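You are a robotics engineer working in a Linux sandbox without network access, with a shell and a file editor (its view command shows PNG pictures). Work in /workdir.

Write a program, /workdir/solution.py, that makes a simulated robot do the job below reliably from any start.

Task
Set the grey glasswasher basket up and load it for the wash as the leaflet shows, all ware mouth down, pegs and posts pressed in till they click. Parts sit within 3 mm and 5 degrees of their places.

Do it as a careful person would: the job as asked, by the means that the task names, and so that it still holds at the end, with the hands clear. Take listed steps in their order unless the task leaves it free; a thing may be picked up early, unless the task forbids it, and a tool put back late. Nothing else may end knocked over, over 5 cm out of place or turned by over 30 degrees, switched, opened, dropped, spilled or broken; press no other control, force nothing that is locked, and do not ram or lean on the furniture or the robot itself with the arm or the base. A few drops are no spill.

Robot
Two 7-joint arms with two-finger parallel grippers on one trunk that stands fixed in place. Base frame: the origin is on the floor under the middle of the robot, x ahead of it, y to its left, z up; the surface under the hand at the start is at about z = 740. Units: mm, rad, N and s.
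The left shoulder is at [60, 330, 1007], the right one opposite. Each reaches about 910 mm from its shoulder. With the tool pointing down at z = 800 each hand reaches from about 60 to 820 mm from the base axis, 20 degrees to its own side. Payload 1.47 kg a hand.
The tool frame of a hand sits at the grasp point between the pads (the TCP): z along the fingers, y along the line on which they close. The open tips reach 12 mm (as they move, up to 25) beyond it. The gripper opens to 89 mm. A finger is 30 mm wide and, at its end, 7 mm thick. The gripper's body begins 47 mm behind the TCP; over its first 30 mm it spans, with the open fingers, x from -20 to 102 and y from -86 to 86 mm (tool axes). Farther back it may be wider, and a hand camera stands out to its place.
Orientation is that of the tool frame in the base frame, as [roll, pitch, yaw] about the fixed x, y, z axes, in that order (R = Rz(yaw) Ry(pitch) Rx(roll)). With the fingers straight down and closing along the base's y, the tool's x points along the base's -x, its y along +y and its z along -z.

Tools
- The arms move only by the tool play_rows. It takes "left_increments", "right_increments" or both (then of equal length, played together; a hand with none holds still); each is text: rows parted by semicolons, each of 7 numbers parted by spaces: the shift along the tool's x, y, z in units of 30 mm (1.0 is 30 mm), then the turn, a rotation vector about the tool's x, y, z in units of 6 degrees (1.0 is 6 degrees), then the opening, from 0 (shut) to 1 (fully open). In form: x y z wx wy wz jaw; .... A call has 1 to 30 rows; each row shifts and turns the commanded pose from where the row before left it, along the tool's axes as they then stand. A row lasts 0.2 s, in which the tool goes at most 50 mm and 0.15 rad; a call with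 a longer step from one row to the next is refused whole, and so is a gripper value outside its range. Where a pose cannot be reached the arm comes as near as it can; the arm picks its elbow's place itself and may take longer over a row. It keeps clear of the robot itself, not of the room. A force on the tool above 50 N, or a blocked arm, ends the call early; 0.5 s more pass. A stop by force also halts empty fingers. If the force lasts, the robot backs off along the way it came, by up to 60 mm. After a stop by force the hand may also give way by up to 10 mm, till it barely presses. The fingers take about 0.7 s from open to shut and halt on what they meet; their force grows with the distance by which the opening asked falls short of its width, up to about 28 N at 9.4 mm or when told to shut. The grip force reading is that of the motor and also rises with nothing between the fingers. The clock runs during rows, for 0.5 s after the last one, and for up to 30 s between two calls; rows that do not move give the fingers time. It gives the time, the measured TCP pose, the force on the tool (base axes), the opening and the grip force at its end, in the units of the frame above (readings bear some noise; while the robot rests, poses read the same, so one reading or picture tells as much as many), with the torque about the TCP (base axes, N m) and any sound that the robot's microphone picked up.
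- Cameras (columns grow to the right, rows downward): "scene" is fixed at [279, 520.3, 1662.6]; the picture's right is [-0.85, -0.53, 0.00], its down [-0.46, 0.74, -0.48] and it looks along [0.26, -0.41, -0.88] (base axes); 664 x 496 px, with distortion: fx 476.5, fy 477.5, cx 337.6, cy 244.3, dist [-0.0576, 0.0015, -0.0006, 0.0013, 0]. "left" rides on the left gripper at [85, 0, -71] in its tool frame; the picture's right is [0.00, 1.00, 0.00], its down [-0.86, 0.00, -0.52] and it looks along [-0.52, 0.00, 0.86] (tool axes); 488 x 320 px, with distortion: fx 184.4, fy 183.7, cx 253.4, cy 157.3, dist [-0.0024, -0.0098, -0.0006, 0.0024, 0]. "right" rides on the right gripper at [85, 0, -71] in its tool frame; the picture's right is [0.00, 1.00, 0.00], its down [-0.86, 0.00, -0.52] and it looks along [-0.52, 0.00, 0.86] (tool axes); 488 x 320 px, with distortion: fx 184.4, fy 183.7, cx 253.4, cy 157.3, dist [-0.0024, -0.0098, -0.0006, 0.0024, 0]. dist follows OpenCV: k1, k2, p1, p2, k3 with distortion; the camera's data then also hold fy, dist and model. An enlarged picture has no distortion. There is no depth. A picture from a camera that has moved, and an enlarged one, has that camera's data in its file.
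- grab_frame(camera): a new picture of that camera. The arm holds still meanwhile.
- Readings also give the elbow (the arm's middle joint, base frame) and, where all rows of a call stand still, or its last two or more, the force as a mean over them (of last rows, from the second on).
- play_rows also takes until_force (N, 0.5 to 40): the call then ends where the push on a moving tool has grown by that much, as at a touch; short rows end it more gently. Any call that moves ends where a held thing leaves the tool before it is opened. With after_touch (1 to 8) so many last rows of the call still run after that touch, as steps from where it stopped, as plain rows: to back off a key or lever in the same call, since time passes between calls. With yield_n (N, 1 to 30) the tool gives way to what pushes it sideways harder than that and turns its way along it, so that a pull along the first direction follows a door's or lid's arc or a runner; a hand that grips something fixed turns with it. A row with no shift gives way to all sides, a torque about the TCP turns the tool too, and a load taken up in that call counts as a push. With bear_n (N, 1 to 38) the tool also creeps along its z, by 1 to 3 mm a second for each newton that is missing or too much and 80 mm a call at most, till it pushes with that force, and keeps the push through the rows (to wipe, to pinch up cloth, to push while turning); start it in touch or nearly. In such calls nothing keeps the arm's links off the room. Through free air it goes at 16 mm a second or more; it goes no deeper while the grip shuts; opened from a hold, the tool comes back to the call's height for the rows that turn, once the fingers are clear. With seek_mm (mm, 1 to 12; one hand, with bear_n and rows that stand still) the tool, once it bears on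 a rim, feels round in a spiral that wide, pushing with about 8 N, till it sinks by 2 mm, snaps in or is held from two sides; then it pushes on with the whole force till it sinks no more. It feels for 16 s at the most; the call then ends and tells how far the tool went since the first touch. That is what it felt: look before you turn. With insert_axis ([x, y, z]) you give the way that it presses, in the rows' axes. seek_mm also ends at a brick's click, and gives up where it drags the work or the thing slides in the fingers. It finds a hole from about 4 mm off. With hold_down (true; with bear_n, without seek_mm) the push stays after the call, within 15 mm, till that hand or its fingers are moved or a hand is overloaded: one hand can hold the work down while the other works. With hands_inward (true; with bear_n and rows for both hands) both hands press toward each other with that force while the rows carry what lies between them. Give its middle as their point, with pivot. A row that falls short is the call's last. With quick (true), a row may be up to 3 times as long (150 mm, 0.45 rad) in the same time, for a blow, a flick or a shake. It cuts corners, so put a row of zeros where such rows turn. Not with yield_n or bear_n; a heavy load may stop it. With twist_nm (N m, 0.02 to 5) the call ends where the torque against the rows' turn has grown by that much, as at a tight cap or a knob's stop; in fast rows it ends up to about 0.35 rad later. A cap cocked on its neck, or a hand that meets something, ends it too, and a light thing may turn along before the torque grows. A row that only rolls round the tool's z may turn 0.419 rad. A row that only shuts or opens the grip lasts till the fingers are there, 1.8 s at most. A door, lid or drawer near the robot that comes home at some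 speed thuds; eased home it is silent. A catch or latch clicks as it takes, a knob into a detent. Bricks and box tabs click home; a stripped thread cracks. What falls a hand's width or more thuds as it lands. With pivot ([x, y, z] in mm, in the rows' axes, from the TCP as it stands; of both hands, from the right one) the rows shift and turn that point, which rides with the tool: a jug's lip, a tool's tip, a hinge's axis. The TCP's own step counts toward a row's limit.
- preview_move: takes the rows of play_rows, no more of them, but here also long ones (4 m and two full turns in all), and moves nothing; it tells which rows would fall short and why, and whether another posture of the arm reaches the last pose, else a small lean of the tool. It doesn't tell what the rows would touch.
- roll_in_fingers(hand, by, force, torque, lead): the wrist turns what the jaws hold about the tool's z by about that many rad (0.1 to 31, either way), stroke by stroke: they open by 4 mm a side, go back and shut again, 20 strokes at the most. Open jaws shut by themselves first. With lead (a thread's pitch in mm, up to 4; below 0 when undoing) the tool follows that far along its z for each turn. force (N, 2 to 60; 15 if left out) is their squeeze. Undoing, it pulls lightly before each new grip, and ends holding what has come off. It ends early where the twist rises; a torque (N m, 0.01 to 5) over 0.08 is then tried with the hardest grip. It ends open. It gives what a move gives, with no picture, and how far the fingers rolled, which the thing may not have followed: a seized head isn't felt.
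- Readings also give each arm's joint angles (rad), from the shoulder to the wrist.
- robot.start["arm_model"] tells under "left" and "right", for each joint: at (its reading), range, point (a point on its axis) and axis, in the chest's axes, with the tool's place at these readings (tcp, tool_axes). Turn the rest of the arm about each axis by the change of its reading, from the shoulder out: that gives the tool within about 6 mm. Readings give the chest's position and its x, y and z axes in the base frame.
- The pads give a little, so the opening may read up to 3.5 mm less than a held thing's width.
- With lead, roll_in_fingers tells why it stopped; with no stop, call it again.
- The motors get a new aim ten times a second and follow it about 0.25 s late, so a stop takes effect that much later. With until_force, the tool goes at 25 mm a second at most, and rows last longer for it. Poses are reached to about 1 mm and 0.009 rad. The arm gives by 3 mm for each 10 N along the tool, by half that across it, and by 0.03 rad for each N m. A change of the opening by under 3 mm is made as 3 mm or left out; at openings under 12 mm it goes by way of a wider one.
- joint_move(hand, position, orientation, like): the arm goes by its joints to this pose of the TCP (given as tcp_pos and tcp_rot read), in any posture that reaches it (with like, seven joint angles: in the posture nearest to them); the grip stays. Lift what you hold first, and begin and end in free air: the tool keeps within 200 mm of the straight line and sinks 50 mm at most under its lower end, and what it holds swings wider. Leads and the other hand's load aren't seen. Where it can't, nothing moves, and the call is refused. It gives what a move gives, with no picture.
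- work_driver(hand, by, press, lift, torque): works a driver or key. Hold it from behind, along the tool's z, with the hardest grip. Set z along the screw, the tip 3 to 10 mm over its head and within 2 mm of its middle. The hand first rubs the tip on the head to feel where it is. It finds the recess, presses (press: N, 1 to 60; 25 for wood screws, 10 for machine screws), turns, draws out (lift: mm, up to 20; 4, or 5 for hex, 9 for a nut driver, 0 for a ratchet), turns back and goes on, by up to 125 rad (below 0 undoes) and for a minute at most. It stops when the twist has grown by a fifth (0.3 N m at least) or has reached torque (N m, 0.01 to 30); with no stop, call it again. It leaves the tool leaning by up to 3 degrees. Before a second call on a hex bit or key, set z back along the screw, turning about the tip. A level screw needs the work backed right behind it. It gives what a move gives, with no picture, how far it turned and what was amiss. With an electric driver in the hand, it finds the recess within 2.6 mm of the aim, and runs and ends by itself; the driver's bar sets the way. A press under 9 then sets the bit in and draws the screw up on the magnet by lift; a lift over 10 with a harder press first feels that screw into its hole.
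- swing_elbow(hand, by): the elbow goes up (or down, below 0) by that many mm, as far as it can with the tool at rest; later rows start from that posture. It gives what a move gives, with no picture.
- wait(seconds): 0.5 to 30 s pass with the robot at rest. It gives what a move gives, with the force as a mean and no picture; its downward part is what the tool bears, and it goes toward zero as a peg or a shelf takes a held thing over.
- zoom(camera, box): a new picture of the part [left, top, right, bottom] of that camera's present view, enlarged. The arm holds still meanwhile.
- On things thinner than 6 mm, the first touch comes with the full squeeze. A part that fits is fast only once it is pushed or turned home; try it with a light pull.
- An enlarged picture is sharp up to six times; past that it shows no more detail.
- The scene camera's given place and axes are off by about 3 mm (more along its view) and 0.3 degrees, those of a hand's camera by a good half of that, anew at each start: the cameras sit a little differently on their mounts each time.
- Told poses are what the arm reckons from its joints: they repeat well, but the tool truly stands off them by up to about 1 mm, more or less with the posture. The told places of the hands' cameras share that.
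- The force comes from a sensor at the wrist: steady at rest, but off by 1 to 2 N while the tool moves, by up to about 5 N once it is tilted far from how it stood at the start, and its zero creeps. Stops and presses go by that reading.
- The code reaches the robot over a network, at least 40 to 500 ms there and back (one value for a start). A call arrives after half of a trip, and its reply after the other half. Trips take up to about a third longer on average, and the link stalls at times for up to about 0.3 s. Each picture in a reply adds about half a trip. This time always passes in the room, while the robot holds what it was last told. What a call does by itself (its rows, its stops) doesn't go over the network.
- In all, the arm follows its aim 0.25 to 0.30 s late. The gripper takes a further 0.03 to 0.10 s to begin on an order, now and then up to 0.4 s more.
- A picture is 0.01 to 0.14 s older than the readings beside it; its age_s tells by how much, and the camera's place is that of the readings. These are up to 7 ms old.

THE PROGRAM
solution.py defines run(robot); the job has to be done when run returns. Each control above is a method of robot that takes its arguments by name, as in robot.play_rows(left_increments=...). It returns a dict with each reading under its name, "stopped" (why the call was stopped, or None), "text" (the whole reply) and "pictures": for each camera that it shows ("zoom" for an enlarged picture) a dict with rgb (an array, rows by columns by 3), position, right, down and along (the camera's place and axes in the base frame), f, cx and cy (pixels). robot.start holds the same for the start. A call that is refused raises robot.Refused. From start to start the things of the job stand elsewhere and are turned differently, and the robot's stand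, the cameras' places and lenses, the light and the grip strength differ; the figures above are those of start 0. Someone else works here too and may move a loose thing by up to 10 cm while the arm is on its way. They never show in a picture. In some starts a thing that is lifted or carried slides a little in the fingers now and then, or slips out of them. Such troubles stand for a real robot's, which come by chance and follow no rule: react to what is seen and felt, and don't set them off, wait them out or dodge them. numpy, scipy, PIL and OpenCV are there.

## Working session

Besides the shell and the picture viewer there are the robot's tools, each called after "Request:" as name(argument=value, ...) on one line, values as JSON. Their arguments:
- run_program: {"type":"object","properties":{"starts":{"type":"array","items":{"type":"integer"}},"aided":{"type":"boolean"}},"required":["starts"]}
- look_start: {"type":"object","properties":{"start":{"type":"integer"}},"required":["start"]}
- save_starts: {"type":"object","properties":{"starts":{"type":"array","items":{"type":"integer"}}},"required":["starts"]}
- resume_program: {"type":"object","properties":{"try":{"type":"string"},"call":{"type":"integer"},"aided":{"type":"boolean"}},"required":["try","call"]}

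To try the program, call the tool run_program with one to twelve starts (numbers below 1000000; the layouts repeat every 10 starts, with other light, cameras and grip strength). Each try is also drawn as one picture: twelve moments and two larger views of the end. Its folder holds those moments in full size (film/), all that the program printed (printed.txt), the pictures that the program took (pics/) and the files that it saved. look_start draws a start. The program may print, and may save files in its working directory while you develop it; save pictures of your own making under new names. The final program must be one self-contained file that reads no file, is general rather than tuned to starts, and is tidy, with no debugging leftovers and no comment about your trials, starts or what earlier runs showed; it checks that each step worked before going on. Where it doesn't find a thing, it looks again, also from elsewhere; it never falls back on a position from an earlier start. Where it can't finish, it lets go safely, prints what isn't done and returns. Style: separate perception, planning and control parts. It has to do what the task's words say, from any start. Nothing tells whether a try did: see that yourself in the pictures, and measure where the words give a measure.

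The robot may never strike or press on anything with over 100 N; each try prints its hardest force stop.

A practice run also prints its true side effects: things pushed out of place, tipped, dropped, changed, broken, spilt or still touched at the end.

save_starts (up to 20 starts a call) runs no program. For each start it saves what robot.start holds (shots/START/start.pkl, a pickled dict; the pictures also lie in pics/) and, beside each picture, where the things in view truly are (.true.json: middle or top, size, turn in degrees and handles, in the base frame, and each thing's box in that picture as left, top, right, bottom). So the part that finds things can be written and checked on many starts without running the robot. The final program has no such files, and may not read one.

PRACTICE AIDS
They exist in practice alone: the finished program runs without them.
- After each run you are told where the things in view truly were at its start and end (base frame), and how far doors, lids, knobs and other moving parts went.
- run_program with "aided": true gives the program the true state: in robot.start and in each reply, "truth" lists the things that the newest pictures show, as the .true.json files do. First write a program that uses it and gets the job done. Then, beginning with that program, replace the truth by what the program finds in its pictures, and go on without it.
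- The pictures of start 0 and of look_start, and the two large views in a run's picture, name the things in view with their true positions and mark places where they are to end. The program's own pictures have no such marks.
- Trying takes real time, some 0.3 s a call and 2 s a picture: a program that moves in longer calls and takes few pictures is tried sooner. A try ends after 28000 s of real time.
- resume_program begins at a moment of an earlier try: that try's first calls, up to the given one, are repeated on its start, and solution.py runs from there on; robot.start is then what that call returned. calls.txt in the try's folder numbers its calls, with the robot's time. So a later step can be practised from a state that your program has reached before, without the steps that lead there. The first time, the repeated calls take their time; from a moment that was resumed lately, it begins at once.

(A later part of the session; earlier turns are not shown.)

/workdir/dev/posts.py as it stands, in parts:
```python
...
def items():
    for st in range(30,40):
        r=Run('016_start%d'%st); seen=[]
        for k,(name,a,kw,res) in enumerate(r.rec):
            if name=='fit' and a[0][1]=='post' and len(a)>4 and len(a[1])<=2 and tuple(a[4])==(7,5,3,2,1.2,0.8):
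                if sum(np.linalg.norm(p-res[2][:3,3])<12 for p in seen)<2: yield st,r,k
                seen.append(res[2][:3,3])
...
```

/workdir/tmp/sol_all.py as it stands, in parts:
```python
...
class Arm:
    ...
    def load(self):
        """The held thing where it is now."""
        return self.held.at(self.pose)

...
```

```bash
cd /workdir && cat src/70_job.py; cat dev/dbg.py; cat dev/build.sh dev/show.sh dev/ctx.py dev/why.py dev/ed.py dev/replay.py dev/x1.py
```

```text
# =============================================================================
# The job
# =============================================================================

class Job:
    """Fills the leaflet's places one by one, and sets right what goes wrong on the way."""

    def __init__(self, robot):
        self.rig, self.scene = Rig(robot), Scene()
        self.scout = Scout(self.rig, self.scene)
        self.handler = Handler(self.rig, self.scene, self.scout)

    @property
    def carrier(self):
        return next((arm for arm in self.rig.arms if arm.held), None)

    def persist(self, what, step, done, tries=14):
        """Repeat a step till it is done, recovering from trouble; tells whether it got done."""
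        trouble = None
        for _ in range(tries):
            try:
                if trouble:
                    self.recover(trouble)
                trouble = None
                if done():
                    return True
                step()
            except Trouble as raised:
                print(f"{what}: {raised}")
                trouble = raised
        return done()

    def recover(self, trouble):
        if isinstance(trouble, Blocked):
            self.part_arms()
        elif isinstance(trouble, Astray) and trouble.thing.kind is BASKET:
            if not self.scout.check_basket():
                self.scout.find_basket()
        elif isinstance(trouble, Astray):
            self.scout.look_round(trouble.thing)

    def part_arms(self):
        """Get both arms to their rests, whichever of them is free to go first."""
        arms = sorted(self.rig.arms, key=lambda arm: -arm.pose[2, 3])
        for arm in arms * 2:
            try:
                self.scout.park(arm)
            except Blocked:
                away = unit((arm.pose - self.rig.other(arm).pose)[:3, 3] * (1, 1, 0))
                arm.feel(50 * away + 25 * Z, 8, 5)

    def get_ready(self):
        for arm in self.rig.arms:
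            arm.change_posture(arm.rest)
        self.scout.find_basket()
        self.scout.survey(WARE)
        self.scout.survey(DIVIDERS + PEGS + [POST])

    def advance(self, place):
        """Take the next step that brings a thing to this place."""
        arm = self.carrier
        if arm is None:
            return self.fetch(place)
        if arm.held.kind is place.kind:
            _, tool = plan_place(arm.chain, self.scene, place, arm.grasp)
            if tool is not None:
                self.handler.seat(arm, place, tool)
                return self.judge(place)
            plan = plan_handover(arm.chain, self.rig.other(arm).chain, self.scene, place, arm.grasp)
            if plan is not None:
                return self.handler.hand_over(arm, *plan)
        return self.handler.lay_down(arm)

    def fetch(self, place):
        """Pick up a thing for the place, or else a neighbour that bars the way to it."""
        scene = self.scene
        thing, views = self.scout.locate(place.kind)
        _, grasp, arm = self.handler.best_pick(scene, thing, place)
        if grasp is not None:
            return self.handler.pick(thing, views, grasp, arm)
        scene.setbacks.append((thing.middle, None))
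        for other in sorted(scene.loose, key=lambda other: np.linalg.norm(other.middle - thing.middle))[1:3]:
            if other.kind.stem and self.handler.best_pick(scene.variant([other]), thing, place)[1] is not None:
                return self.shift(other)
        raise Trouble(f"the {thing.kind.name} lies where it can't be taken")

    def shift(self, hint):
        """Move a peg or post to a free spot."""
        thing, views = self.scout.inspect(hint)
        if thing:
            _, grasp, arm = self.handler.best_pick(self.scene, thing, self.scene.next_place(thing.kind))
            if grasp is None:
                raise Trouble(f"the {thing.kind.name} lies where it can't be taken")
            self.handler.pick(thing, views, grasp, arm)
            self.handler.lay_down(arm)

    def hemmed_in_posts(self):
        """The posts that could not be reached once the ware stands in the basket."""
        scene, loaded = self.scene, self.scene.variant(loaded=True)
        return [thing for thing in scene.loose
                if thing.kind is POST and thing.score > SURE and clearance(thing.middle, [scene.inside]) < 110
                and self.handler.best_pick(loaded, thing, loaded.next_place(POST))[1] is None]

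    def judge(self, place):
        """Leave a thing that sits well; count one that does not as loose again."""
        distance, angle = place.error
        allowed = 1.5 if place.kind.stem else 2.2 + 0.4 * place.tries
        if not place.clicked and (distance > allowed or angle > 4 * DEG):
            self.scene.loose.append(Thing(place.kind, self.scene.basket.pose @ place.thing.pose, 2.0))
            place.thing, place.tries = None, place.tries + 1
            raise Trouble(f"it sits {distance:.1f} mm and {angle / DEG:.0f} degrees off")

    def work(self):
        first_ware = self.scene.next_place(WARE[0])
        for place in self.scene.places:
            if place is first_ware:
                for post in self.hemmed_in_posts():
                    self.persist("post", lambda: self.shift(post), lambda: post not in self.scene.loose, 3)
            self.persist(place.name, lambda: self.advance(place), lambda: place.thing is not None)

    def finish(self):
        self.persist("letting go", lambda: self.handler.lay_down(self.carrier), lambda: not self.carrier, 4)
        self.persist("parking", self.part_arms, lambda: all(pose_gap(arm.pose, arm.rest)[0] < 10 for arm in self.rig.arms), 3)
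        for place in self.scene.places:
            if not place.thing:
                print(f"not done: the {place.name}")

    def run(self):
        if self.persist("looking over the table", self.get_ready, lambda: self.scene.loose, 3):
            self.work()
        self.finish()


def run(robot):
    Job(robot).run()

# ---- debug wrappers (development only) ----
import time as _t, pickle as _pk, os as _os, traceback as _tb
np.set_printoptions(precision=2,suppress=True,linewidth=200)
_S={'t':0,'n':0,'pic':0,'depth':0,'calls':0}
def _log(*a): print('[%5.0f #%d]'%(_S['t'],_S['calls']),' '*_S['depth'],*a,flush=True)
def _d(t):
    if t is None: return 'None'
    if isinstance(t,Thing): return '<%s %s ax%s yaw%.1f s%.2f>'%(t.kind.name,t.pose[:3,3].round(1),t.axis.round(3),np.degrees(yaw_of(t.pose)),t.score)
    if isinstance(t,Grasp): return '<G p%s z%s w%.1f/%.1f c%.2f>'%(t.tool[:3,3].round(1),t.tool[:3,2].round(2),t.width,t.opening,t.cost)
    if isinstance(t,np.ndarray) and t.shape==(4,4): return '<T %s z%s x%s>'%(t[:3,3].round(1),t[:3,2].round(2),t[:3,0].round(2))
    if isinstance(t,View): return 'v%d'%t.n
    if isinstance(t,(list,tuple)): return '['+' '.join(_d(x) for x in t[:12])+']'
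    if isinstance(t,Arm): return t.side
    if isinstance(t,Place): return t.name
    if isinstance(t,Kind): return t.name
    if isinstance(t,(float,np.floating)): return '%.2f'%t
    if isinstance(t,(bool,int,np.bool_)): return str(t)
    if isinstance(t,np.ndarray) and t.size<8: return str(t)
    return '.'
_call=Rig.call
def _c(self,control,**k):
    r=_call(self,control,**k); _S['calls']+=1; _S['t']=self.readings['time']
    if _S.get('trace'): a=_S['trace']; _log('   . F',a.reading('force'),'z %.1f'%a.pose[2,3],'xy',a.pose[:2,3].round(1),'lead',(a.aim-a.pose)[:3,3].round(1))
    odd=[l for l in r['text'].split('\n') if not l.startswith(('left_','right_','time','chest')) and 'joints allow' not in l and l.strip()]
    if odd and control not in('zoom','grab_frame'): _log('  ~',control,' | '.join(odd)[:230])
    return r
Rig.call=_c
_look=Arm.look
def _l(self,*a,**k):
    v=_look(self,*a,**k); _S['pic']+=1; v.n=_S['pic']; _os.makedirs('v',exist_ok=True)
    d=dict(v.__dict__); d['rgb']=np.clip(v.rgb,0,255).astype(np.uint8); d['blockers']=[(s.pose,s.half,s.round) for s in v.blockers]; d['tool']=self.pose; d['opening']=self.opening
    _pk.dump(d,open('v/%d.pkl'%v.n,'wb')); return v
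Arm.look=_l
def _plain(x):
    if isinstance(x,Thing): return ('T',x.kind.name,x.pose,x.score)
    if isinstance(x,View): return ('V',x.n,x.eye)
    if isinstance(x,Solid): return ('S',x.pose,x.half,x.round)
    if isinstance(x,Kind): return ('K',x.name)
    if isinstance(x,Grasp): return ('G',x.tool,x.width,x.cost,x.play)
    if isinstance(x,Chain): return ('C','left' if x.shoulder[1]>0 else 'right')
    if isinstance(x,Place): return ('P',x.name)
    if isinstance(x,Scene): return ('Sc',_plain(x.basket),_plain(x.holder),_plain(x.fixtures),_plain(x.loose),[_plain(p.thing) for p in x.places])
    if isinstance(x,(list,tuple)): return [_plain(y) for y in x]
    if isinstance(x,(np.ndarray,float,int,np.floating,bool,np.bool_)) or x is None: return x
    return None
_REC=[]
def _wrap(owner,name,pre=False,post=True,inner=False,extra=None):
    f=owner[name] if isinstance(owner,dict) else getattr(owner,name)
    def g(*a,**k):
        if inner and _S.get('in'): return f(*a,**k)
        args=a if isinstance(owner,dict) or owner is Arm else a[1:]
        if pre: _log('>',name,*[_d(x) for x in args]); _S['depth']+=1
        t0=_t.time(); pa=_plain(a) if inner else None
        if inner: _S['in']=True
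        try: r=f(*a,**k)
        finally:
            if pre: _S['depth']-=1
            if inner: _S['in']=False
        tag=''
        if inner: _REC.append((name,pa if name not in('register','support','measure_mount') else None,{q:_plain(w) for q,w in k.items()},_plain(r))); tag='r%d'%(len(_REC)-1)
        if post: _log(name,tag,*([] if pre else [x for x in map(_d,args) if x!='.' and '. .' not in x and not x.startswith('<') and len(x)<40 and not x[1:2].isdigit()]),'->',_d(r),extra(*a) if extra else '','(%.0fs)'%(_t.time()-t0) if _t.time()-t0>1.5 else '')
        return r
    if isinstance(owner,dict): owner[name]=g
    else: setattr(owner,name,g)
for _n in 'fit find_round find_dividers find_in_hand measure_mount register holder_under support plan_pick plan_place plan_handover plan_lay_down'.split(): _wrap(globals(),_n,inner=True)
for _n in 'find_leaflet find_canisters'.split(): _wrap(globals(),_n,inner=True)
for _n in 'survey inspect look_round find_basket check_basket'.split(): _wrap(Scout,_n,pre=True,post=False)
for _n in 'pick hand_over lay_down seat press_home'.split(): _wrap(Handler,_n,pre=True,post=False)
_wrap(Handler,'take',extra=lambda s,arm,*a:'w=%.1f F=%s'%(arm.opening,arm.reading('force')))
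_wrap(Handler,'measure',extra=lambda s,place,*a:'ERR %s %.1fmm %.1fdeg s%.2f clicks %d'%((place.thing.pose-place.pose)[:3,3],place.error[0],place.error[1]/DEG,place.thing.score,s.rig.clicks))
_press=Arm.press
def _p(self,*a):
    _S['trace']=self; r=_press(self,*a); _S['trace']=None; return r
Arm.press=_p
_wrap(Arm,'press')
_wrap(Arm,'feel',extra=lambda arm,way,force,*a:'of %.1f f%s F=%s q=%s'%(np.linalg.norm(way),force,arm.reading('force'),arm.reading('joint angles')))
_wrap(Arm,'change_posture')
_KINDS={k.name:k for k in [BASKET,HOLDER,LONG_DIVIDER,CROSS_DIVIDER,POST]+PEGS+WARE}
def _un(x):
    if isinstance(x,list): return [_un(y) for y in x]
    if isinstance(x,tuple):
        if x[0]=='T': return Thing(_KINDS[x[1]],x[2],x[3])
        if x[0]=='S': return Solid(*x[1:])
    return x
_STATES={}
_adv=Job.advance
def _a(self,place):
    _STATES[_S['calls']]=(_plain(self.scene),[(a.aim,a.jaw,_plain(a.held),a.gains,list(a.mount_errors)) for a in self.rig.arms],dict((k,v) for k,v in self.rig.readings.items() if k not in('pictures','truth')))
    _pk.dump(_STATES,open('states.pkl','wb'))
    if _S['t']>3200: raise SystemError('too long')
    return _adv(self,place)
Job.advance=_a
def _resume(robot,run_name,call):
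    root='/workdir/runs/%s/'%run_name; now=robot.start
    robot.start=_pk.load(open(root+'start.pkl','rb')); _pk.dump(robot.start,open('start.pkl','wb'))
    job=Job(robot); sc,arms,readings=_pk.load(open(root+'states.pkl','rb'))[call]
    job.rig.readings.update(readings); job.rig.readings.update(now); _S['calls']=call
    s=job.scene; s.basket,s.holder,s.fixtures,s.loose=map(_un,sc[1:5])
    for p,t in zip(s.places,sc[5]): p.thing=_un(t)
    s.fixtures=[f for f in s.fixtures if not f.round]
    for a,(aim,jaw,held,gains,me) in zip(job.rig.arms,arms): a.aim,a.jaw,a.held,a.gains,a.mount_errors=aim,jaw,_un(held),gains,me
    job.rig.call('wait',seconds=0.5); globals().get('AFTER',lambda j:(j.work(),j.finish()))(job)
_run=run
def run(robot):
    t0=_t.time()
    _pk.dump(robot.start,open('start.pkl','wb'))
    try: _resume(robot,*RESUME) if 'RESUME' in globals() else _run(robot)
    except Exception: _tb.print_exc(file=__import__('sys').stdout)
    _pk.dump((_REC,{k:v for k,v in robot.start.items() if k!='pictures'}),open('rec.pkl','wb')); print('real %.0f s'%(_t.time()-t0))
#!/bin/bash
cd /workdir; cat src/*.py "$@" > solution.py; python -m pyflakes solution.py 2>/dev/null; python -c "import solution"
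#!/bin/bash
# show.sh run from-pattern lines
cut -c1-${W:-200} /workdir/runs/$1/printed.txt | grep -v "register\|support\|measure_mount\|-> \[\]" | sed 's/stopped in row \([0-9]*\) (\([a-z]*\) hand): the force on the tool changed by as much as was asked.*/touch row \1/; s/  */ /g' | awk -v p="$2" 'f||$0~p{f=1;print}' | head -${3:-60}
import sys,re,collections
pat,before,count=sys.argv[1],int(sys.argv[2]),int(sys.argv[3])
for run in sys.argv[4:]:
    L=[re.sub(r' +',' ',re.sub(r'stopped in row (\d*) \(\w* hand\): the force on the tool changed by as much as was asked.*',r'touch row \1',l.rstrip())) for l in open('/workdir/runs/%s/printed.txt'%run) if not re.search(r'register|support|measure_mount|stops so far: \d+$|-> \[\]',l)]
    n=0
    for i,l in enumerate(L):
        if re.search(pat,l):
            n+=1
            if n<=count: print('==',run); print('\n'.join(re.sub(r' q=\[.*?\]','',x)[:200] for x in L[max(0,i-before):i+1]))
import sys,re,collections
for run in sys.argv[2:]:
    L=[re.sub(' +',' ',l.rstrip()) for l in open('/workdir/runs/%s/printed.txt'%run) if not re.search('register|support|measure_mount|stops so far: \d+$',l)]
    seen=collections.Counter(); print('==',run)
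    for i,l in enumerate(L):
        if not l.startswith('[') and re.search(sys.argv[1],l):
            seen[l]+=1
            if seen[l]==1:
                j=max(k for k in range(i) if '] > ' in L[k] or k==0)
                print(L[j][:150]); print('   ',L[i-1][:230]); print('   ',l)
def sub(path,old,new):
    path='/workdir/src/'+path if '/' not in path else path
    s=open(path).read(); assert s.count(old)==1,(path,old,s.count(old)); open(path,'w').write(s.replace(old,new))
def between(path,a,b,new):
    path='/workdir/src/'+path if '/' not in path else path
    s=open(path).read(); i=s.index(a); j=s.index(b,i+1) if b else len(s); open(path,'w').write(s[:i]+new+s[j:])
G,T,P,K,L,C,S,J='10_geometry.py 20_things.py 30_perception.py 40_kinematics.py 50_planning.py 60_control.py 65_skills.py 70_job.py'.split()
from off import *
KINDS={k.name:k for k in [BASKET,HOLDER,LONG_DIVIDER,CROSS_DIVIDER,POST]+PEGS+WARE}
class Run:
    def __init__(s,name):
        s.root='/workdir/runs/%s/'%name; s.start=pickle.load(open(s.root+'start.pkl','rb'))
        try: s.rec=pickle.load(open(s.root+'rec.pkl','rb'))[0]
        except Exception: s.rec=None
        s.chains={k:Chain(s.start,k) for k in('left','right')}; s.cache={}
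    def view(s,n,eye=None):
        d=pickle.load(open(s.root+'v/%d.pkl'%n,'rb')); v=View.__new__(View); v.__dict__.update(d)
        v.rgb=v.rgb.astype(np.float32); v.blockers=[Solid(*b) for b in v.blockers]; v._images={}
        if eye is not None: v.eye=eye
        return v
    def un(s,x):
        if isinstance(x,list): return [s.un(y) for y in x]
        if isinstance(x,tuple):
            t=x[0]
            if t=='T': return Thing(KINDS[x[1]],x[2],x[3])
            if t=='S': return Solid(*x[1:])
            if t=='V': return s.view(x[1],x[2])
            if t=='K': return KINDS.get(x[1])
            if t=='G': return Grasp(*x[1:])
            if t=='C': return s.chains[x[1]]
            if t=='P': return x
            if t=='Sc':
                sc=Scene(); sc.basket,sc.holder,sc.fixtures,sc.loose=map(s.un,x[1:5])
                for p,t in zip(sc.places,x[5]): p.thing=s.un(t)
                return sc
        return x
    def args(s,k):
        name,a,kw,r=s.rec[k]; a=s.un(a); sc=next((x for x in a if isinstance(x,Scene)),None)
        for i,x in enumerate(a):
            if isinstance(x,tuple) and x[0]=='P': a[i]=next(p for p in sc.places if p.name==x[1])
            if sc and isinstance(x,Thing):
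                a[i]=next((t for t in sc.loose if np.allclose(t.pose,x.pose)),x)
        return a,{q:s.un(w) for q,w in kw.items()},s.un(r)
    def call(s,k):
        a,kw,r=s.args(k); return getattr(sol_all,s.rec[k][0])(*a,**kw)
    def states(s): return pickle.load(open(s.root+'states.pkl','rb'))
RESUME=('013_start5',187)
def AFTER(job):
    job.advance(job.scene.places[4])
    job.handler.press_home(job.rig.left,job.scene.places[4],job.rig.left.aim)
    job.handler.measure(job.scene.places[4],job.rig.arms)
```

View /workdir/start0/pics/000_scene.png

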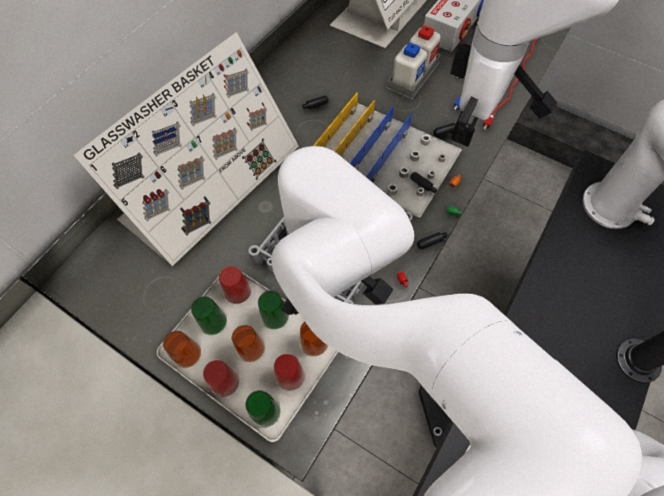

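```bash
cd /workdir && cat dev/off.py; ls dev tmp | head -120; ls runs; du -sh runs; df -h . | tail -1
```

```text
import sys,glob,json,time,pickle
src=''.join(open(f).read() for f in sorted(glob.glob('/workdir/src/*.py')))
open('/workdir/tmp/sol_all.py','w').write(src)
sys.path.insert(0,'/workdir/tmp')
from sol_all import *
import sol_all
np.set_printoptions(precision=2,suppress=True,linewidth=160)
def loadpic(f):
    d=json.load(open(f[:-4]+'.json')); d={k:(np.array(v,float) if isinstance(v,list) else v) for k,v in d.items()}
    d['rgb']=cv2.imread(f)[:,:,::-1].copy(); return d
def toolpose(pic):
    r,d,a=[np.array(pic[k]) for k in('right','down','along')]
    R=np.column_stack([-0.855*d-0.518*a,r,-0.518*d+0.855*a])
    return make_pose(pic['position']-R@np.array([85.5,0,-71.7]),R)
def mkview(f,gains=np.ones(3),err=np.zeros(3),w=88.9):
    p=loadpic(f); T=toolpose(p)
    return View(p,gains,err,[s.at(T) for s in finger_solids(w)+body_solids(w)])
def overlay(view,things,s=1,gamma=1.0):
    im=(255*(np.clip(view.rgb[:,:,::-1],0,255)/255)**gamma).astype(np.uint8); im=cv2.resize(im,None,fx=s,fy=s,interpolation=cv2.INTER_CUBIC)
    for t in things:
        P,_=outline(view,t); P=P[view.sees(P)]
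        for u,v in view.project(P):
            x,y=int(round((u+.5)*s-.5)),int(round((v+.5)*s-.5)); im[y:y+1,x:x+1]=(255,0,255) if t.kind.colour in('green','light') else (0,255,0)
    return im
def tile(ims,n,f='/workdir/tmp/a.png'):
    h=max(i.shape[0] for i in ims); w=max(i.shape[1] for i in ims)
    T=[np.pad(i,((0,h-i.shape[0]),(0,w-i.shape[1]),(0,0))) for i in ims]
    while len(T)%n: T.append(T[0]*0)
    cv2.imwrite(f,np.vstack([np.hstack(T[k:k+n]) for k in range(0,len(T),n)]))
def desc(t): return '%s %s ax %s yaw %.1f s=%.2f'%(t.kind.name,t.pose[:3,3].round(1),t.axis.round(2),np.degrees(yaw_of(t.pose)),t.score)
def wire(im,view,solids,col=(0,255,255),s=1):
    for so in solids:
        if so.round: segs=[np.vstack([c,c[:1]]) for c in (carry(so.pose,circle(so.half[0],24,z)) for z in(-so.half[2],so.half[2]))]
        else:
            C=so.corners(); segs=[np.linspace(C[i],C[j],12) for i in range(8) for j in range(i) if bin(i^j).count('1')==1]
        for P in segs:
            if (view.depth(P)>10).all(): cv2.polylines(im,[np.rint(((view.project(P)+.5)*s-.5)*4).astype(np.int32)],False,col,1,cv2.LINE_AA,2)
    return im
dev:
build.sh
ctx.py
dbg.py
e1.py
e2.py
e3.py
e4.py
e5.py
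e6.py
e7.py
ed.py
exlib.py
fitdev.py
kin0.py
kinlib.py
lim.py
meas.py
off.py
posts.py
replay.py
show.sh
why.py
x1.py

tmp:
D.pkl
a.png
b.png
bx.npy
c1.py
c2.py
c3.py
c4.py
c5.py
c6.py
c7.py
c8.py
coll.pkl
g.py
g2.py
g3.py
he.pkl
lay0.pkl
lay1.pkl
lay2.pkl
lay3.pkl
lay4.pkl
lay5.pkl
lay6.pkl
lay7.pkl
lay8.pkl
lay9.pkl
m0.png
m1.png
m2.png
mont.py
o1.txt
o2.txt
postidx.pkl
postout.pkl
rows.pkl
sol_all.py
t1.py
t2.py
t3.py
t4.py
t5.py
t6.py
t7.py
t8.py
t9.py
tile.py
002_start0
003_start4
004_start4
005_start0
006_start0
006_start1
006_start2
006_start3
006_start4
006_start5
006_start6
006_start7
006_start8
006_start9
007_start8
008_start4
009_start10
009_start11
009_start12
009_start15
009_start16
009_start17
009_start18
009_start19
009_start20
009_start21
009_start22
009_start25
010_start7
011_start7
012_start7
013_start3
013_start4
013_start5
013_start9
014_start5
015_start5
016_start30
016_start31
016_start32
016_start33
016_start34
016_start35
016_start36
016_start37
016_start38
016_start39
017_start31
017_start32
018_start31
018_start32
2.2G	runs
/dev/vda        252G  3.6G   78G   5% /
```

```bash
cd /workdir && for f in tmp/c7.py tmp/c8.py tmp/t6.py dev/posts.py dev/e7.py; do echo "### $f"; cat $f; done; python - <<'E'
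import pickle,numpy as np
np.set_printoptions(precision=2,suppress=True)
s=pickle.load(open('runs/016_start30/start.pkl','rb'))
for k,v in s['arm_model']['left'].items(): print(k,np.array(v))
print(s.keys())
E
```

```text
### tmp/c7.py
import sys; sys.path.insert(0,'dev')
from off import *
res=pickle.load(open('tmp/he.pkl','rb'))
E={'tip':((-10,10),(11,10),(0,1)),'far':((-14.4,6),(-14.4,-20),(-1,0)),'near':((24.8,-4),(24.8,-14),(1,0)),'near2':((26,-19),(26,-27),(1,0)),'slant':((19.3,5.5),(23.6,0.5),(0.76,0.65))}
rows={'left':[],'right':[]}
for (n,side),x in res.items():
    if x[10:].std()>0.5: continue
    d=pickle.load(open(f'runs/009_start{n}/cal.pkl','rb')); b,V=d[side]
    loc=np.array([carry(inverse(T),p['position']) for k,p,T,w in V]); ax=np.array([np.array([p['right'],p['down'],p['along']])@T[:3,:3] for k,p,T,w in V]).mean(0)
    for k,p,T,w in V:
        if k!='f': continue
        v=View(p); v.eye=np.median(loc,0)+x[4:7]@ax; v.axes=turn(x[7:10]*DEG).T@ax
        r=[]
        for name,(a,b_,o) in E.items():
            for s in (1,-1):
                t=np.linspace(a,b_,20); st=np.arange(-3,3,0.05)
                Q=t[:,None]+st[:,None]*np.array(o); P=np.stack([Q[...,0],np.full(Q.shape[:2],s*w/2),Q[...,1]],-1)
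                g=v.sample(v.smooth.mean(2),v.project(P)); dg=g[:,10:]-g[:,:-10]; wt=np.maximum(dg-0.6*dg.max(1,keepdims=True),0)
                off=(wt*st[5:-5]).sum(1)/(wt.sum(1)+1e-9); ok=dg.max(1)>4
                r.append(np.median(off[ok]) if ok.sum()>5 else np.nan)
        rows[side].append(r)
for s in rows: print(s,'\n',np.nanmedian(rows[s],0),'\n',np.nanstd(rows[s],0))
### tmp/c8.py
import sys; sys.path.insert(0,'dev')
from off import *
res=pickle.load(open('tmp/he.pkl','rb'))
for n in (10,11,12,15,16,17,18,19,20,21,22,25):
  d=pickle.load(open(f'runs/009_start{n}/cal.pkl','rb'))
  for side in ('right','left'):
    b,V=d[side]; out=[]
    for k,p,T,w in V:
        if k!='f': continue
        v=View(p); f0=OPEN_FINGERS.at(T); f=f0
        f=fit(f,[v],(10,10,10,1e-5,1e-5,1e-5),reaches=(4,3,2,1.2,0.8,0.6))
        e=v.axes@(f0.pose-f.pose)[:3,3]; out.append((e,round(f.score,2)))
    x=res.get((n,side))
    print(n,side,*out,None if x is None else x[4:7]+100*DEG*np.array([x[8],-x[7],0]))
### tmp/t6.py
import sys; sys.path.insert(0,'/workdir/dev')
from posts import *
idx=pickle.load(open('/workdir/tmp/postidx.pkl','rb'))
real={1,2,3,5,6,7,8,9,10,12,13,14,28,38,46,47,48,49,54,55,86,87,88,89,90,91,92,93,98,106,119,126,131,134,11,20,32}
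runs={}; out=[]
def inset(self, colour, points):
    sizes = self.pixel_size(points)
    def make():
        size=float(np.median(sizes)); mask = self.mask(colour, size).astype(np.uint8)
        holes,n=ndimage.label(1-mask); depth=cv2.distanceTransform(1-mask,cv2.DIST_L2,5)*size
        small=ndimage.maximum(depth,holes,np.arange(n+1))<3.0
        mask=mask|small[holes].astype(np.uint8)
        mask = cv2.morphologyEx(mask, cv2.MORPH_CLOSE, np.ones((3, 3), np.uint8))
        return (cv2.distanceTransform(mask, cv2.DIST_L2, 5) - cv2.distanceTransform(1 - mask, cv2.DIST_L2, 5) - (mask - np.float32(0.5)))
    return self.sample(self._cached(("inset", colour), make), self.project(points)) * sizes
def refine(thing,views,blockers):
    kind=thing.kind; length=kind.height-kind.stem[0]
    flip=make_pose(Z*length,turn(X*np.pi))
    tr=[thing]+[fit(Thing(kind,thing.pose@end@make_pose(Z*s)),views,LOOSE,reaches=(4,3,2,1.2,.8),blockers=blockers) for end,s in((np.eye(4),-3.5),(np.eye(4),0),(np.eye(4),3.5),(flip,0))]
    return max(tr,key=lambda t:t.score)
for n,(st,k) in enumerate(idx):
    r=runs.setdefault(st,None) or Run('016_start%d'%st); runs[st]=r
    a,kw,res=r.args(k); views=a[1]; bl=a[5]
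    sc=next(r.un(x[1][2]) for x in r.rec[k::-1] if x[0]=='plan_pick')
    t=refine(res,views,bl); core=t.pose[:3,3]+spine(POST)[0][:,None]*t.axis
    known=solids_of([sc.basket]+sc.placed)
    pen=(clearance(core,known)-spine(POST)[1]).min(); low=(core[:,2]-spine(POST)[1]).min()-sc.table
    vis=[v.sees(outline(v,t)[0],bl).mean() for v in views]
    pts=carry(t.pose,lattice([-6,0,6],[-6,0,6],np.arange(6,50,3))); g=[v.sample(v.light,v.project(pts[v.sees(pts,bl)])) for v in views]
    spread=max([np.ptp(np.percentile(x,[15,95])) for x in g if len(x)>20] or [9])
    out.append((n in real,n,res.score,t.score,coloured_share(t,views,bl),pen,low,min(vis),max(vis),spread))
pickle.dump(out,open('tmp/postout.pkl','wb'))
print('n old new share pen low vis spread')
for o in sorted(out,key=lambda o:(-o[0],-o[3])):
    if o[0] and (o[3]<.9 or o[4]<.95 or o[9]>.9) or not o[0] and o[3]>.55: print('R' if o[0] else 'F',o[1],np.array(o[2:],float))
### dev/posts.py
import sys; sys.path.insert(0,'/workdir/dev')
from replay import *
def items():
    for st in range(30,40):
        r=Run('016_start%d'%st); seen=[]
        for k,(name,a,kw,res) in enumerate(r.rec):
            if name=='fit' and a[0][1]=='post' and len(a)>4 and len(a[1])<=2 and tuple(a[4])==(7,5,3,2,1.2,0.8):
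                if sum(np.linalg.norm(p-res[2][:3,3])<12 for p in seen)<2: yield st,r,k
                seen.append(res[2][:3,3])
def crop(v,t,size=110):
    im=overlay(v,[t],1,0.7); c=v.project(t.middle); h=48/float(v.pixel_size(t.middle))
    M=np.array([[size/2/h,0,size/2-c[0]*size/2/h],[0,size/2/h,size/2-c[1]*size/2/h]]); im=cv2.warpAffine(cv2.GaussianBlur(overlay(v,[],1,0.7),(0,0),.6),M,(size,size))
    P,_=outline(v,t)
    for u,w in (v.project(P[::2])-c)*size/2/h+size/2:
        if 0<=u<size-1 and 0<=w<size-1: im[int(w+.5),int(u+.5)]=(0,255,0)
    return im
if __name__=='__main__':
    ims=[]; idx=[]
    for n,(st,r,k) in enumerate(items()):
        a,kw,res=r.args(k); im=crop(a[1][0],res); cv2.putText(im,'%d %.2f'%(n,res.score),(1,11),0,.42,(0,255,255),1); ims.append(im); idx.append((st,k))
    print(len(ims)); pickle.dump(idx,open('/workdir/tmp/postidx.pkl','wb')); tile(ims,13)
### dev/e7.py

import pickle as _pk, time as _t
def rows_of(start,poses):
    rows=[]
    for pose in poses:
        step=inverse(start)@pose; start=pose
        rows.append(" ".join(f"{n:.5f}" for n in [*step[:3,3]/30,*rotvec_of(step[:3,:3])/(6*DEG),1]))
    return ";".join(rows)
def run(robot):
    log=[]
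    try: run1(robot,log)
    finally: _pk.dump((log,{k:v for k,v in robot.start.items() if k!='pictures'}),open('log.pkl','wb'))
def run1(robot,log):
    rig=Rig(robot); L,R=rig.left,rig.right; rng=np.random.default_rng(int(abs(robot.start['left_tcp_pos'][0])*10))
    def snap(): return {k:v for k,v in rig.readings.items() if k not in('pictures','truth')}
    for a in rig.arms: a.change_posture(a.rest)
    def go(arm,poses):
        for i in range(0,len(poses),6):
            b=snap(); aim=arm.aim; arm.play(poses[i:i+6]); log.append(('play',arm.side,aim,poses[i:i+6],b,snap()))
            if 'meet' in rig.readings['text']: arm.aim=arm.pose; return i
        return None
    def rnd(arm,n):
        while True:
            d=spread_directions(range(0,66,5),5*DEG); d=-d[rng.integers(len(d))]
            pose=make_pose(np.array([rng.uniform(420,680),rng.uniform(-160,200),rng.uniform(930,1010)]),axes_along(d,turn(Z*rng.uniform(-2,2))@X))
            if arm.chain.posture(pose) is not None: return pose
    for trial in range(10):
        W,M=(R,L) if trial%2==0 else (L,R)
        goal=make_pose((rng.uniform(480,680),rng.uniform(-60,160),920),pointing_down(rng.choice([0,0,1.5,-1.5]),rng.uniform(-.2,.3)))
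        go(W,blend(W.aim,goal,0.14,38,eased=True))
        done=0
        for k in range(45):
            pose=rnd(M,k); poses=blend(M.aim,pose,0.14,38,M.chain.winding(M.reading('joint angles'),M.aim,pose))
            if len(poses)>30: continue
            t0=_t.time(); r=robot.preview_move(**{M.side+'_increments':rows_of(M.aim,poses)})
            log.append(('preview',M.side,M.aim,poses,snap(),r['text']))
            if k>35 and done<3 and 'every' in r['text'] and room(pose,89,W.solids,50)>30:
                done+=1; start=M.aim; i=go(M,poses); i is None or print('STOP',rig.readings['text'][-200:])
                n=len(poses) if i is None else min(range(len(poses)),key=lambda j:pose_gap(poses[j],M.pose)[0])
                go(M,(poses[:n][::-1])+[start]); M.aim=M.pose if pose_gap(M.aim,M.pose)[0]>3 else M.aim
        if trial>=8:
            for by in (60,-60,-60):
                b=W.reading('joint angles'),W.reading('elbow'); rig.call('swing_elbow',hand=W.side,by=by); print('swing',W.side,by,b[0].round(2),b[1],'->',W.reading('joint angles').round(2),W.reading('elbow'))
        go(W,blend(W.aim,W.rest,0.14,38,eased=True))
        for a in rig.arms: a.change_posture(a.rest)
    _pk.dump((log,{k:v for k,v in robot.start.items() if k!='pictures'}),open('log.pkl','wb'))
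at [ 0.81 -0.63 -0.44  2.17 -0.25  1.55 -2.69]
range [[-3.05  3.05]
 [-2.02  2.06]
 [-3.05  3.05]
 [-0.05  3.16]
 [-3.05  3.05]
 [-1.66  3.11]
 [-3.05  3.05]]
point [[ 60.  330.    0. ]
 [ 60.  330.    0. ]
 [-57.9 454.6 237.6]
 [-15.1 442.1 265.3]
 [302.8 309.6 333.7]
 [302.8 309.6 333.7]
 [371.2 276.4 236.7]]
axis [[ 0.    0.   -1.  ]
 [ 0.73  0.69  0.  ]
 [ 0.4  -0.43 -0.81]
 [ 0.42  0.87 -0.25]
 [-0.9   0.44  0.02]
 [ 0.44  0.9  -0.  ]
 [-0.    0.    1.  ]]
slides [False False False False False False False]
tcp [371.3 276.4  86.9]
tool_axes [[-1. -0. -0.]
 [-0.  1. -0.]
 [ 0. -0. -1.]]
dict_keys(['stopped', 'text', 'time', 'left_tcp_pos', 'left_tcp_rot', 'left_force', 'left_torque', 'left_gripper_width', 'left_gripper_force', 'left_joint angles', 'left_elbow', 'right_tcp_pos', 'right_tcp_rot', 'right_force', 'right_torque', 'right_gripper_width', 'right_gripper_force', 'right_joint angles', 'right_elbow', 'chest position', 'chest axes', 'pictures', 'arm_model'])
```

```bash
cd /workdir && for r in runs/016_start3*; do echo "== $r"; grep -v "^\[" $r/printed.txt | sed 's/[0-9.]* mm and [0-9]* degrees/X/' | cut -c1-110 | sort | uniq -c | sort -rn | head -7; done
```

```text
== runs/016_start30
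     14 right amber glass: there is no free spot
     14 near right post: there is no free spot
     14 near left post: there is no free spot
     14 middle amber glass: there is no free spot
     14 left amber glass: there is no free spot
     14 far right post: there is no free spot
     14 far left post: there is no free spot
== runs/016_start31
     14 near right post: the left hand did not get there
     13 far long divider: the left hand did not get there
     12 near left post: the left hand did not get there
      4 green peg: the fingers met something on their way in
      1 real 4861 s
      1 orange peg: the orange peg is not between the fingers
      1 not done: the near right post
== runs/016_start32
     13 far long divider: the left hand did not get there
     11 green peg: the left hand did not get there
     10 orange peg: the right hand did not get there
      4 near left post: the right hand did not get there
      2     self.persist(place.name, lambda: self.advance(place), lambda: place.thing is not None)
      1 real 5275 s
      1 post: the left hand did not get there
== runs/016_start33
     13 near long divider: the left hand did not get there
      7 middle red beaker: the middle red beaker did not go in
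      6 left red beaker: the red beaker is not between the fingers
      6 left red beaker: the left red beaker did not go in
      4 middle red beaker: the red beaker is not between the fingers
      2     self.persist(place.name, lambda: self.advance(place), lambda: place.thing is not None)
      1 real 5166 s
== runs/016_start34
     14 right cross divider: the right hand did not get there
     14 red peg: the right hand did not get there
     14 left cross divider: the right hand did not get there
     13 near long divider: the left hand did not get there
      4 near right post: no post is to be found
      2     self.persist(place.name, lambda: self.advance(place), lambda: place.thing is not None)
      1 right red beaker: the red beaker has slipped from the fingers
== runs/016_start35
      6 near right post: no post is to be found
      4 near right post: the post lies where it can't be taken
      2     self.persist(place.name, lambda: self.advance(place), lambda: place.thing is not None)
      1 real 5387 s
      1 near right post: the post is no longer where it was
      1 middle green glass: the fingers met something on their way in
      1 middle green glass: it sits X off
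== runs/016_start36
     14 right red beaker: the left hand did not get there
     14 right green glass: the left hand did not get there
     14 right amber glass: the left hand did not get there
     14 near right post: the left hand did not get there
     14 near left post: the left hand did not get there
     14 middle red beaker: the left hand did not get there
     14 middle green glass: the left hand did not get there
== runs/016_start37
     12 near left post: the right hand did not get there
      2 right cross divider: the right cross divider did not go in
      1 real 3307 s
      1 not done: the near left post
      1 near right post: the right hand did not get there
      1 far right post: the fingers met something on their way in
== runs/016_start38
     10 middle green glass: the middle green glass did not go in
      8 near right post: the right hand did not get there
      2 near right post: the post lies where it can't be taken
      2 near right post: no post is to be found
      1 real 4908 s
      1 not done: the near right post
      1 not done: the middle green glass
== runs/016_start39
     13 left green glass: the left hand did not get there
     13 far long divider: the left hand did not get there
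     11 middle green glass: the middle green glass did not go in
      7 middle red beaker: the middle red beaker did not go in
      3 middle red beaker: the red beaker is not between the fingers
      2     self.persist(place.name, lambda: self.advance(place), lambda: place.thing is not None)
      1 right red beaker: the red beaker is no longer where it was
```

```bash
cd /workdir && python dev/ctx.py "right cross divider did not go in" 34 2 016_start37 | cut -c1-170; python - <<'E'
import pickle,numpy as np
np.set_printoptions(precision=2,suppress=True)
s=pickle.load(open('runs/016_start30/start.pkl','rb'))
for k in ('point','axis','at'): print(k,np.array(s['arm_model']['right'][k]))
E
```

```text
== 016_start37
[ 215 #133] find_in_hand r80 [v50 v51] -> <cross divider [604.9 36.2 860.5] ax[-0. 0.02 1. ] yaw-0.2 s0.95>
[ 218 #138] find_in_hand r83 [v52 v53] -> <cross divider [605.6 36.4 848.5] ax[ 0.01 -0.01 1. ] yaw-0.2 s0.92>
[ 225 #139] ~ play_rows touch row 29
[ 225 #139] feel right [ -0. -0. -57.45] 5 -> 54.20 of 57.5 f5 F=[-0.9 -0.6 0.9] (18s)
[ 228 #143] fit r86 [v54 v55] -> <cross divider [605.9 36.6 794.3] ax[-0. -0.02 1. ] yaw-0.2 s0.92>
[ 228 #143] measure left cross divider [right left] -> None ERR [0.26 0.23 0.3 ] 0.8mm 1.3deg s0.92 clicks 0
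[ 228 #143] > survey [cross divider] 0
[ 244 #148] change_posture left -> None (4s)
[ 263 #159] change_posture right -> None (4s)
[ 266 #161] find_dividers r87 cross divider [v56 v57 v58 v59 v60 v61] [-560.67 134.33] -> [<cross divider [ 736.6 -294.7 793.9] ax[0.01 0. 1. ] yaw89.0 s0.50>]
[ 266 #161] > inspect <cross divider [ 736.6 -294.7 793.9] ax[0.01 0. 1. ] yaw89.0 s0.50>
[ 276 #166] fit r88 [v62 v63] -> <cross divider [ 734.7 -296.1 793.8] ax[-0. 0. 1.] yaw89.9 s0.87>
[ 276 #166] plan_pick r89 right cross divider -> [0.20 <G p[0. 0. 4.6] z[ 0. -0. -1.] w3.0/19.0 c0.01>]
[ 276 #166] plan_pick r90 right cross divider -> [inf None]
[ 276 #166] > pick <cross divider [ 734.7 -296.1 793.8] ax[-0. 0. 1.] yaw89.9 s0.87> [v62 v63] <G p[0. 0. 4.6] z[ 0. -0. -1.] w3.0/19.0 c0.01> right
[ 282 #169] fit r91 [v62 v63 v64] -> <cross divider [ 734.7 -296.2 794. ] ax[-0. 0.01 1. ] yaw89.9 s0.86>
[ 289 #173] feel right [ 0.04 -0.17 -30. ] 4 -> 29.60 of 30.0 f4 F=[-0.4 -0.2 0. ] (5s)
[ 290 #174] take right -> None w=2.9 F=[-0.4 -0.1 0. ] (11s)
[ 292 #175] feel right [ 0. 0. 24.] 4 -> 24.00 of 24.0 f20 F=[-0.2 -0.3 -0.5] (4s)
[ 292 #175] plan_place r93 right cross divider -> [0.01 <T [605.5 -37.8 799. ] z[ 0. 0. -1.] x[ 1. -0. 0.]>]
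[ 292 #175] > seat right right cross divider <T [605.5 -37.8 799. ] z[ 0. 0. -1.] x[ 1. -0. 0.]>
[ 301 #179] find_in_hand r96 [v65 v66] -> <cross divider [604.2 -38.3 860.6] ax[-0.01 0.02 1. ] yaw-0.2 s0.75>
[ 304 #184] find_in_hand r99 [v67] -> <cross divider [604.7 -37.6 847.1] ax[-0.03 0.01 1. ] yaw0.3 s0.92>
[ 307 #189] find_in_hand r102 [v69] -> <cross divider [606.5 -37.4 848.3] ax[0.04 0. 1. ] yaw-0.1 s0.96>
[ 310 #194] find_in_hand r105 [v71] -> <cross divider [605.7 -37.4 848.5] ax[-0.01 0. 1. ] yaw-0.2 s0.85>
[ 313 #195] ~ play_rows touch row 11
[ 313 #195] feel right [ -0. -0. -57.49] 5 -> 15.50 of 57.5 f5 F=[-0.2 -0.3 0.7] (6s)
[ 315 #196] . F [-0.5 0. 5.1] z 834.4 xy [605.7 -36.8] lead [-1.5 -1. -4.6]
[ 317 #197] . F [0. 0.3 4.9] z 825.9 xy [602.6 -38.2] lead [-1.2 -0.7 -4.9]
[ 318 #198] . F [-0.1 -0.2 15.3] z 825.7 xy [602.6 -38. ] lead [ -3.8 -1.9 -13.2]
[ 319 #199] . F [-2.6 -1.4 19.5] z 825.7 xy [602.5 -37.9] lead [ -4.2 -2.3 -14.9]
[ 321 #200] . F [-1.1 -0.6 1.3] z 826.0 xy [606.7 -37.3] lead [0.1 0.9 0.2]
[ 321 #200] press right -> 12.90 (20s)
[ 323 #201] feel right [ 0. 0. 29.91] 4 -> 30.00 of 29.9 f25 F=[-0.4 -0.3 -0.4] (5s)
right cross divider: the right cross divider did not go in
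== 016_start37
[ 282 #169] fit r91 [v62 v63 v64] -> <cross divider [ 734.7 -296.2 794. ] ax[-0. 0.01 1. ] yaw89.9 s0.86>
[ 289 #173] feel right [ 0.04 -0.17 -30. ] 4 -> 29.60 of 30.0 f4 F=[-0.4 -0.2 0. ] (5s)
[ 290 #174] take right -> None w=2.9 F=[-0.4 -0.1 0. ] (11s)
[ 292 #175] feel right [ 0. 0. 24.] 4 -> 24.00 of 24.0 f20 F=[-0.2 -0.3 -0.5] (4s)
[ 292 #175] plan_place r93 right cross divider -> [0.01 <T [605.5 -37.8 799. ] z[ 0. 0. -1.] x[ 1. -0. 0.]>]
[ 292 #175] > seat right right cross divider <T [605.5 -37.8 799. ] z[ 0. 0. -1.] x[ 1. -0. 0.]>
[ 301 #179] find_in_hand r96 [v65 v66] -> <cross divider [604.2 -38.3 860.6] ax[-0.01 0.02 1. ] yaw-0.2 s0.75>
[ 304 #184] find_in_hand r99 [v67] -> <cross divider [604.7 -37.6 847.1] ax[-0.03 0.01 1. ] yaw0.3 s0.92>
[ 307 #189] find_in_hand r102 [v69] -> <cross divider [606.5 -37.4 848.3] ax[0.04 0. 1. ] yaw-0.1 s0.96>
[ 310 #194] find_in_hand r105 [v71] -> <cross divider [605.7 -37.4 848.5] ax[-0.01 0. 1. ] yaw-0.2 s0.85>
[ 313 #195] ~ play_rows touch row 11
[ 313 #195] feel right [ -0. -0. -57.49] 5 -> 15.50 of 57.5 f5 F=[-0.2 -0.3 0.7] (6s)
[ 315 #196] . F [-0.5 0. 5.1] z 834.4 xy [605.7 -36.8] lead [-1.5 -1. -4.6]
[ 317 #197] . F [0. 0.3 4.9] z 825.9 xy [602.6 -38.2] lead [-1.2 -0.7 -4.9]
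[ 318 #198] . F [-0.1 -0.2 15.3] z 825.7 xy [602.6 -38. ] lead [ -3.8 -1.9 -13.2]
[ 319 #199] . F [-2.6 -1.4 19.5] z 825.7 xy [602.5 -37.9] lead [ -4.2 -2.3 -14.9]
[ 321 #200] . F [-1.1 -0.6 1.3] z 826.0 xy [606.7 -37.3] lead [0.1 0.9 0.2]
[ 321 #200] press right -> 12.90 (20s)
[ 323 #201] feel right [ 0. 0. 29.91] 4 -> 30.00 of 29.9 f25 F=[-0.4 -0.3 -0.4] (5s)
right cross divider: the right cross divider did not go in
[ 323 #201] plan_place r106 right cross divider -> [0.01 <T [606.7 -36.4 799.6] z[-0.01 0.02 -1. ] x[ 1. 0. -0.01]>]
[ 323 #201] > seat right right cross divider <T [606.7 -36.4 799.6] z[-0.01 0.02 -1. ] x[ 1. 0. -0.01]>
[ 331 #206] find_in_hand r109 [v73 v74] -> <cross divider [602.2 -38.6 860.3] ax[-0.13 -0. 0.99] yaw-0.3 s0.68>
[ 334 #210] find_in_hand r112 [v75] -> <cross divider [606.6 -38.1 848. ] ax[0.04 0. 1. ] yaw-0.2 s0.87>
[ 336 #214] find_in_hand r115 [v77] -> <cross divider [605.1 -37.3 847.9] ax[0.01 0. 1. ] yaw-0.2 s0.93>
[ 339 #215] ~ play_rows touch row 12
[ 339 #215] feel right [ -0. -0. -56.88] 5 -> 16.80 of 56.9 f5 F=[-0.7 -1. 1. ] (8s)
[ 341 #216] . F [-0.3 -0.3 4.8] z 831.7 xy [608.4 -36.6] lead [-1.2 -0.3 -4.8]
[ 342 #217] . F [0.4 0.2 7.4] z 825.4 xy [606.5 -37.1] lead [-1.8 -0.7 -6.9]
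[ 344 #218] . F [-1.1 -0.8 18.1] z 825.2 xy [606.5 -36.9] lead [ -3.9 -1.4 -13.8]
[ 345 #219] . F [-1.9 -0.9 18. ] z 825.2 xy [606.5 -36.8] lead [ -4.1 -1.3 -13.8]
[ 346 #220] . F [-0.8 -0.9 0.8] z 825.4 xy [609. -36.6] lead [0.8 1. 0.3]
[ 346 #220] press right -> 10.30 (18s)
[ 348 #221] feel right [ 0. 0. 29.22] 4 -> 29.10 of 29.2 f25 F=[-0.3 -0.5 -0.5] (5s)
right cross divider: the right cross divider did not go in
point [[  60.  -330.     0. ]
 [  60.  -330.     0. ]
 [  18.7 -360.   288.5]
 [  58.5 -327.1  297.6]
 [ 328.6 -104.5  325.9]
 [ 328.6 -104.5  325.9]
 [ 387.5  -56.3  229. ]]
axis [[ 0.    0.    1.  ]
 [-0.59  0.81  0.  ]
 [-0.14 -0.1   0.98]
 [-0.64  0.77 -0.01]
 [ 0.77  0.63 -0.14]
 [-0.63  0.77 -0.  ]
 [ 0.    0.   -1.  ]]
at [ 0.63 -0.18  0.06  1.89  0.01  1.43 -2.45]
```

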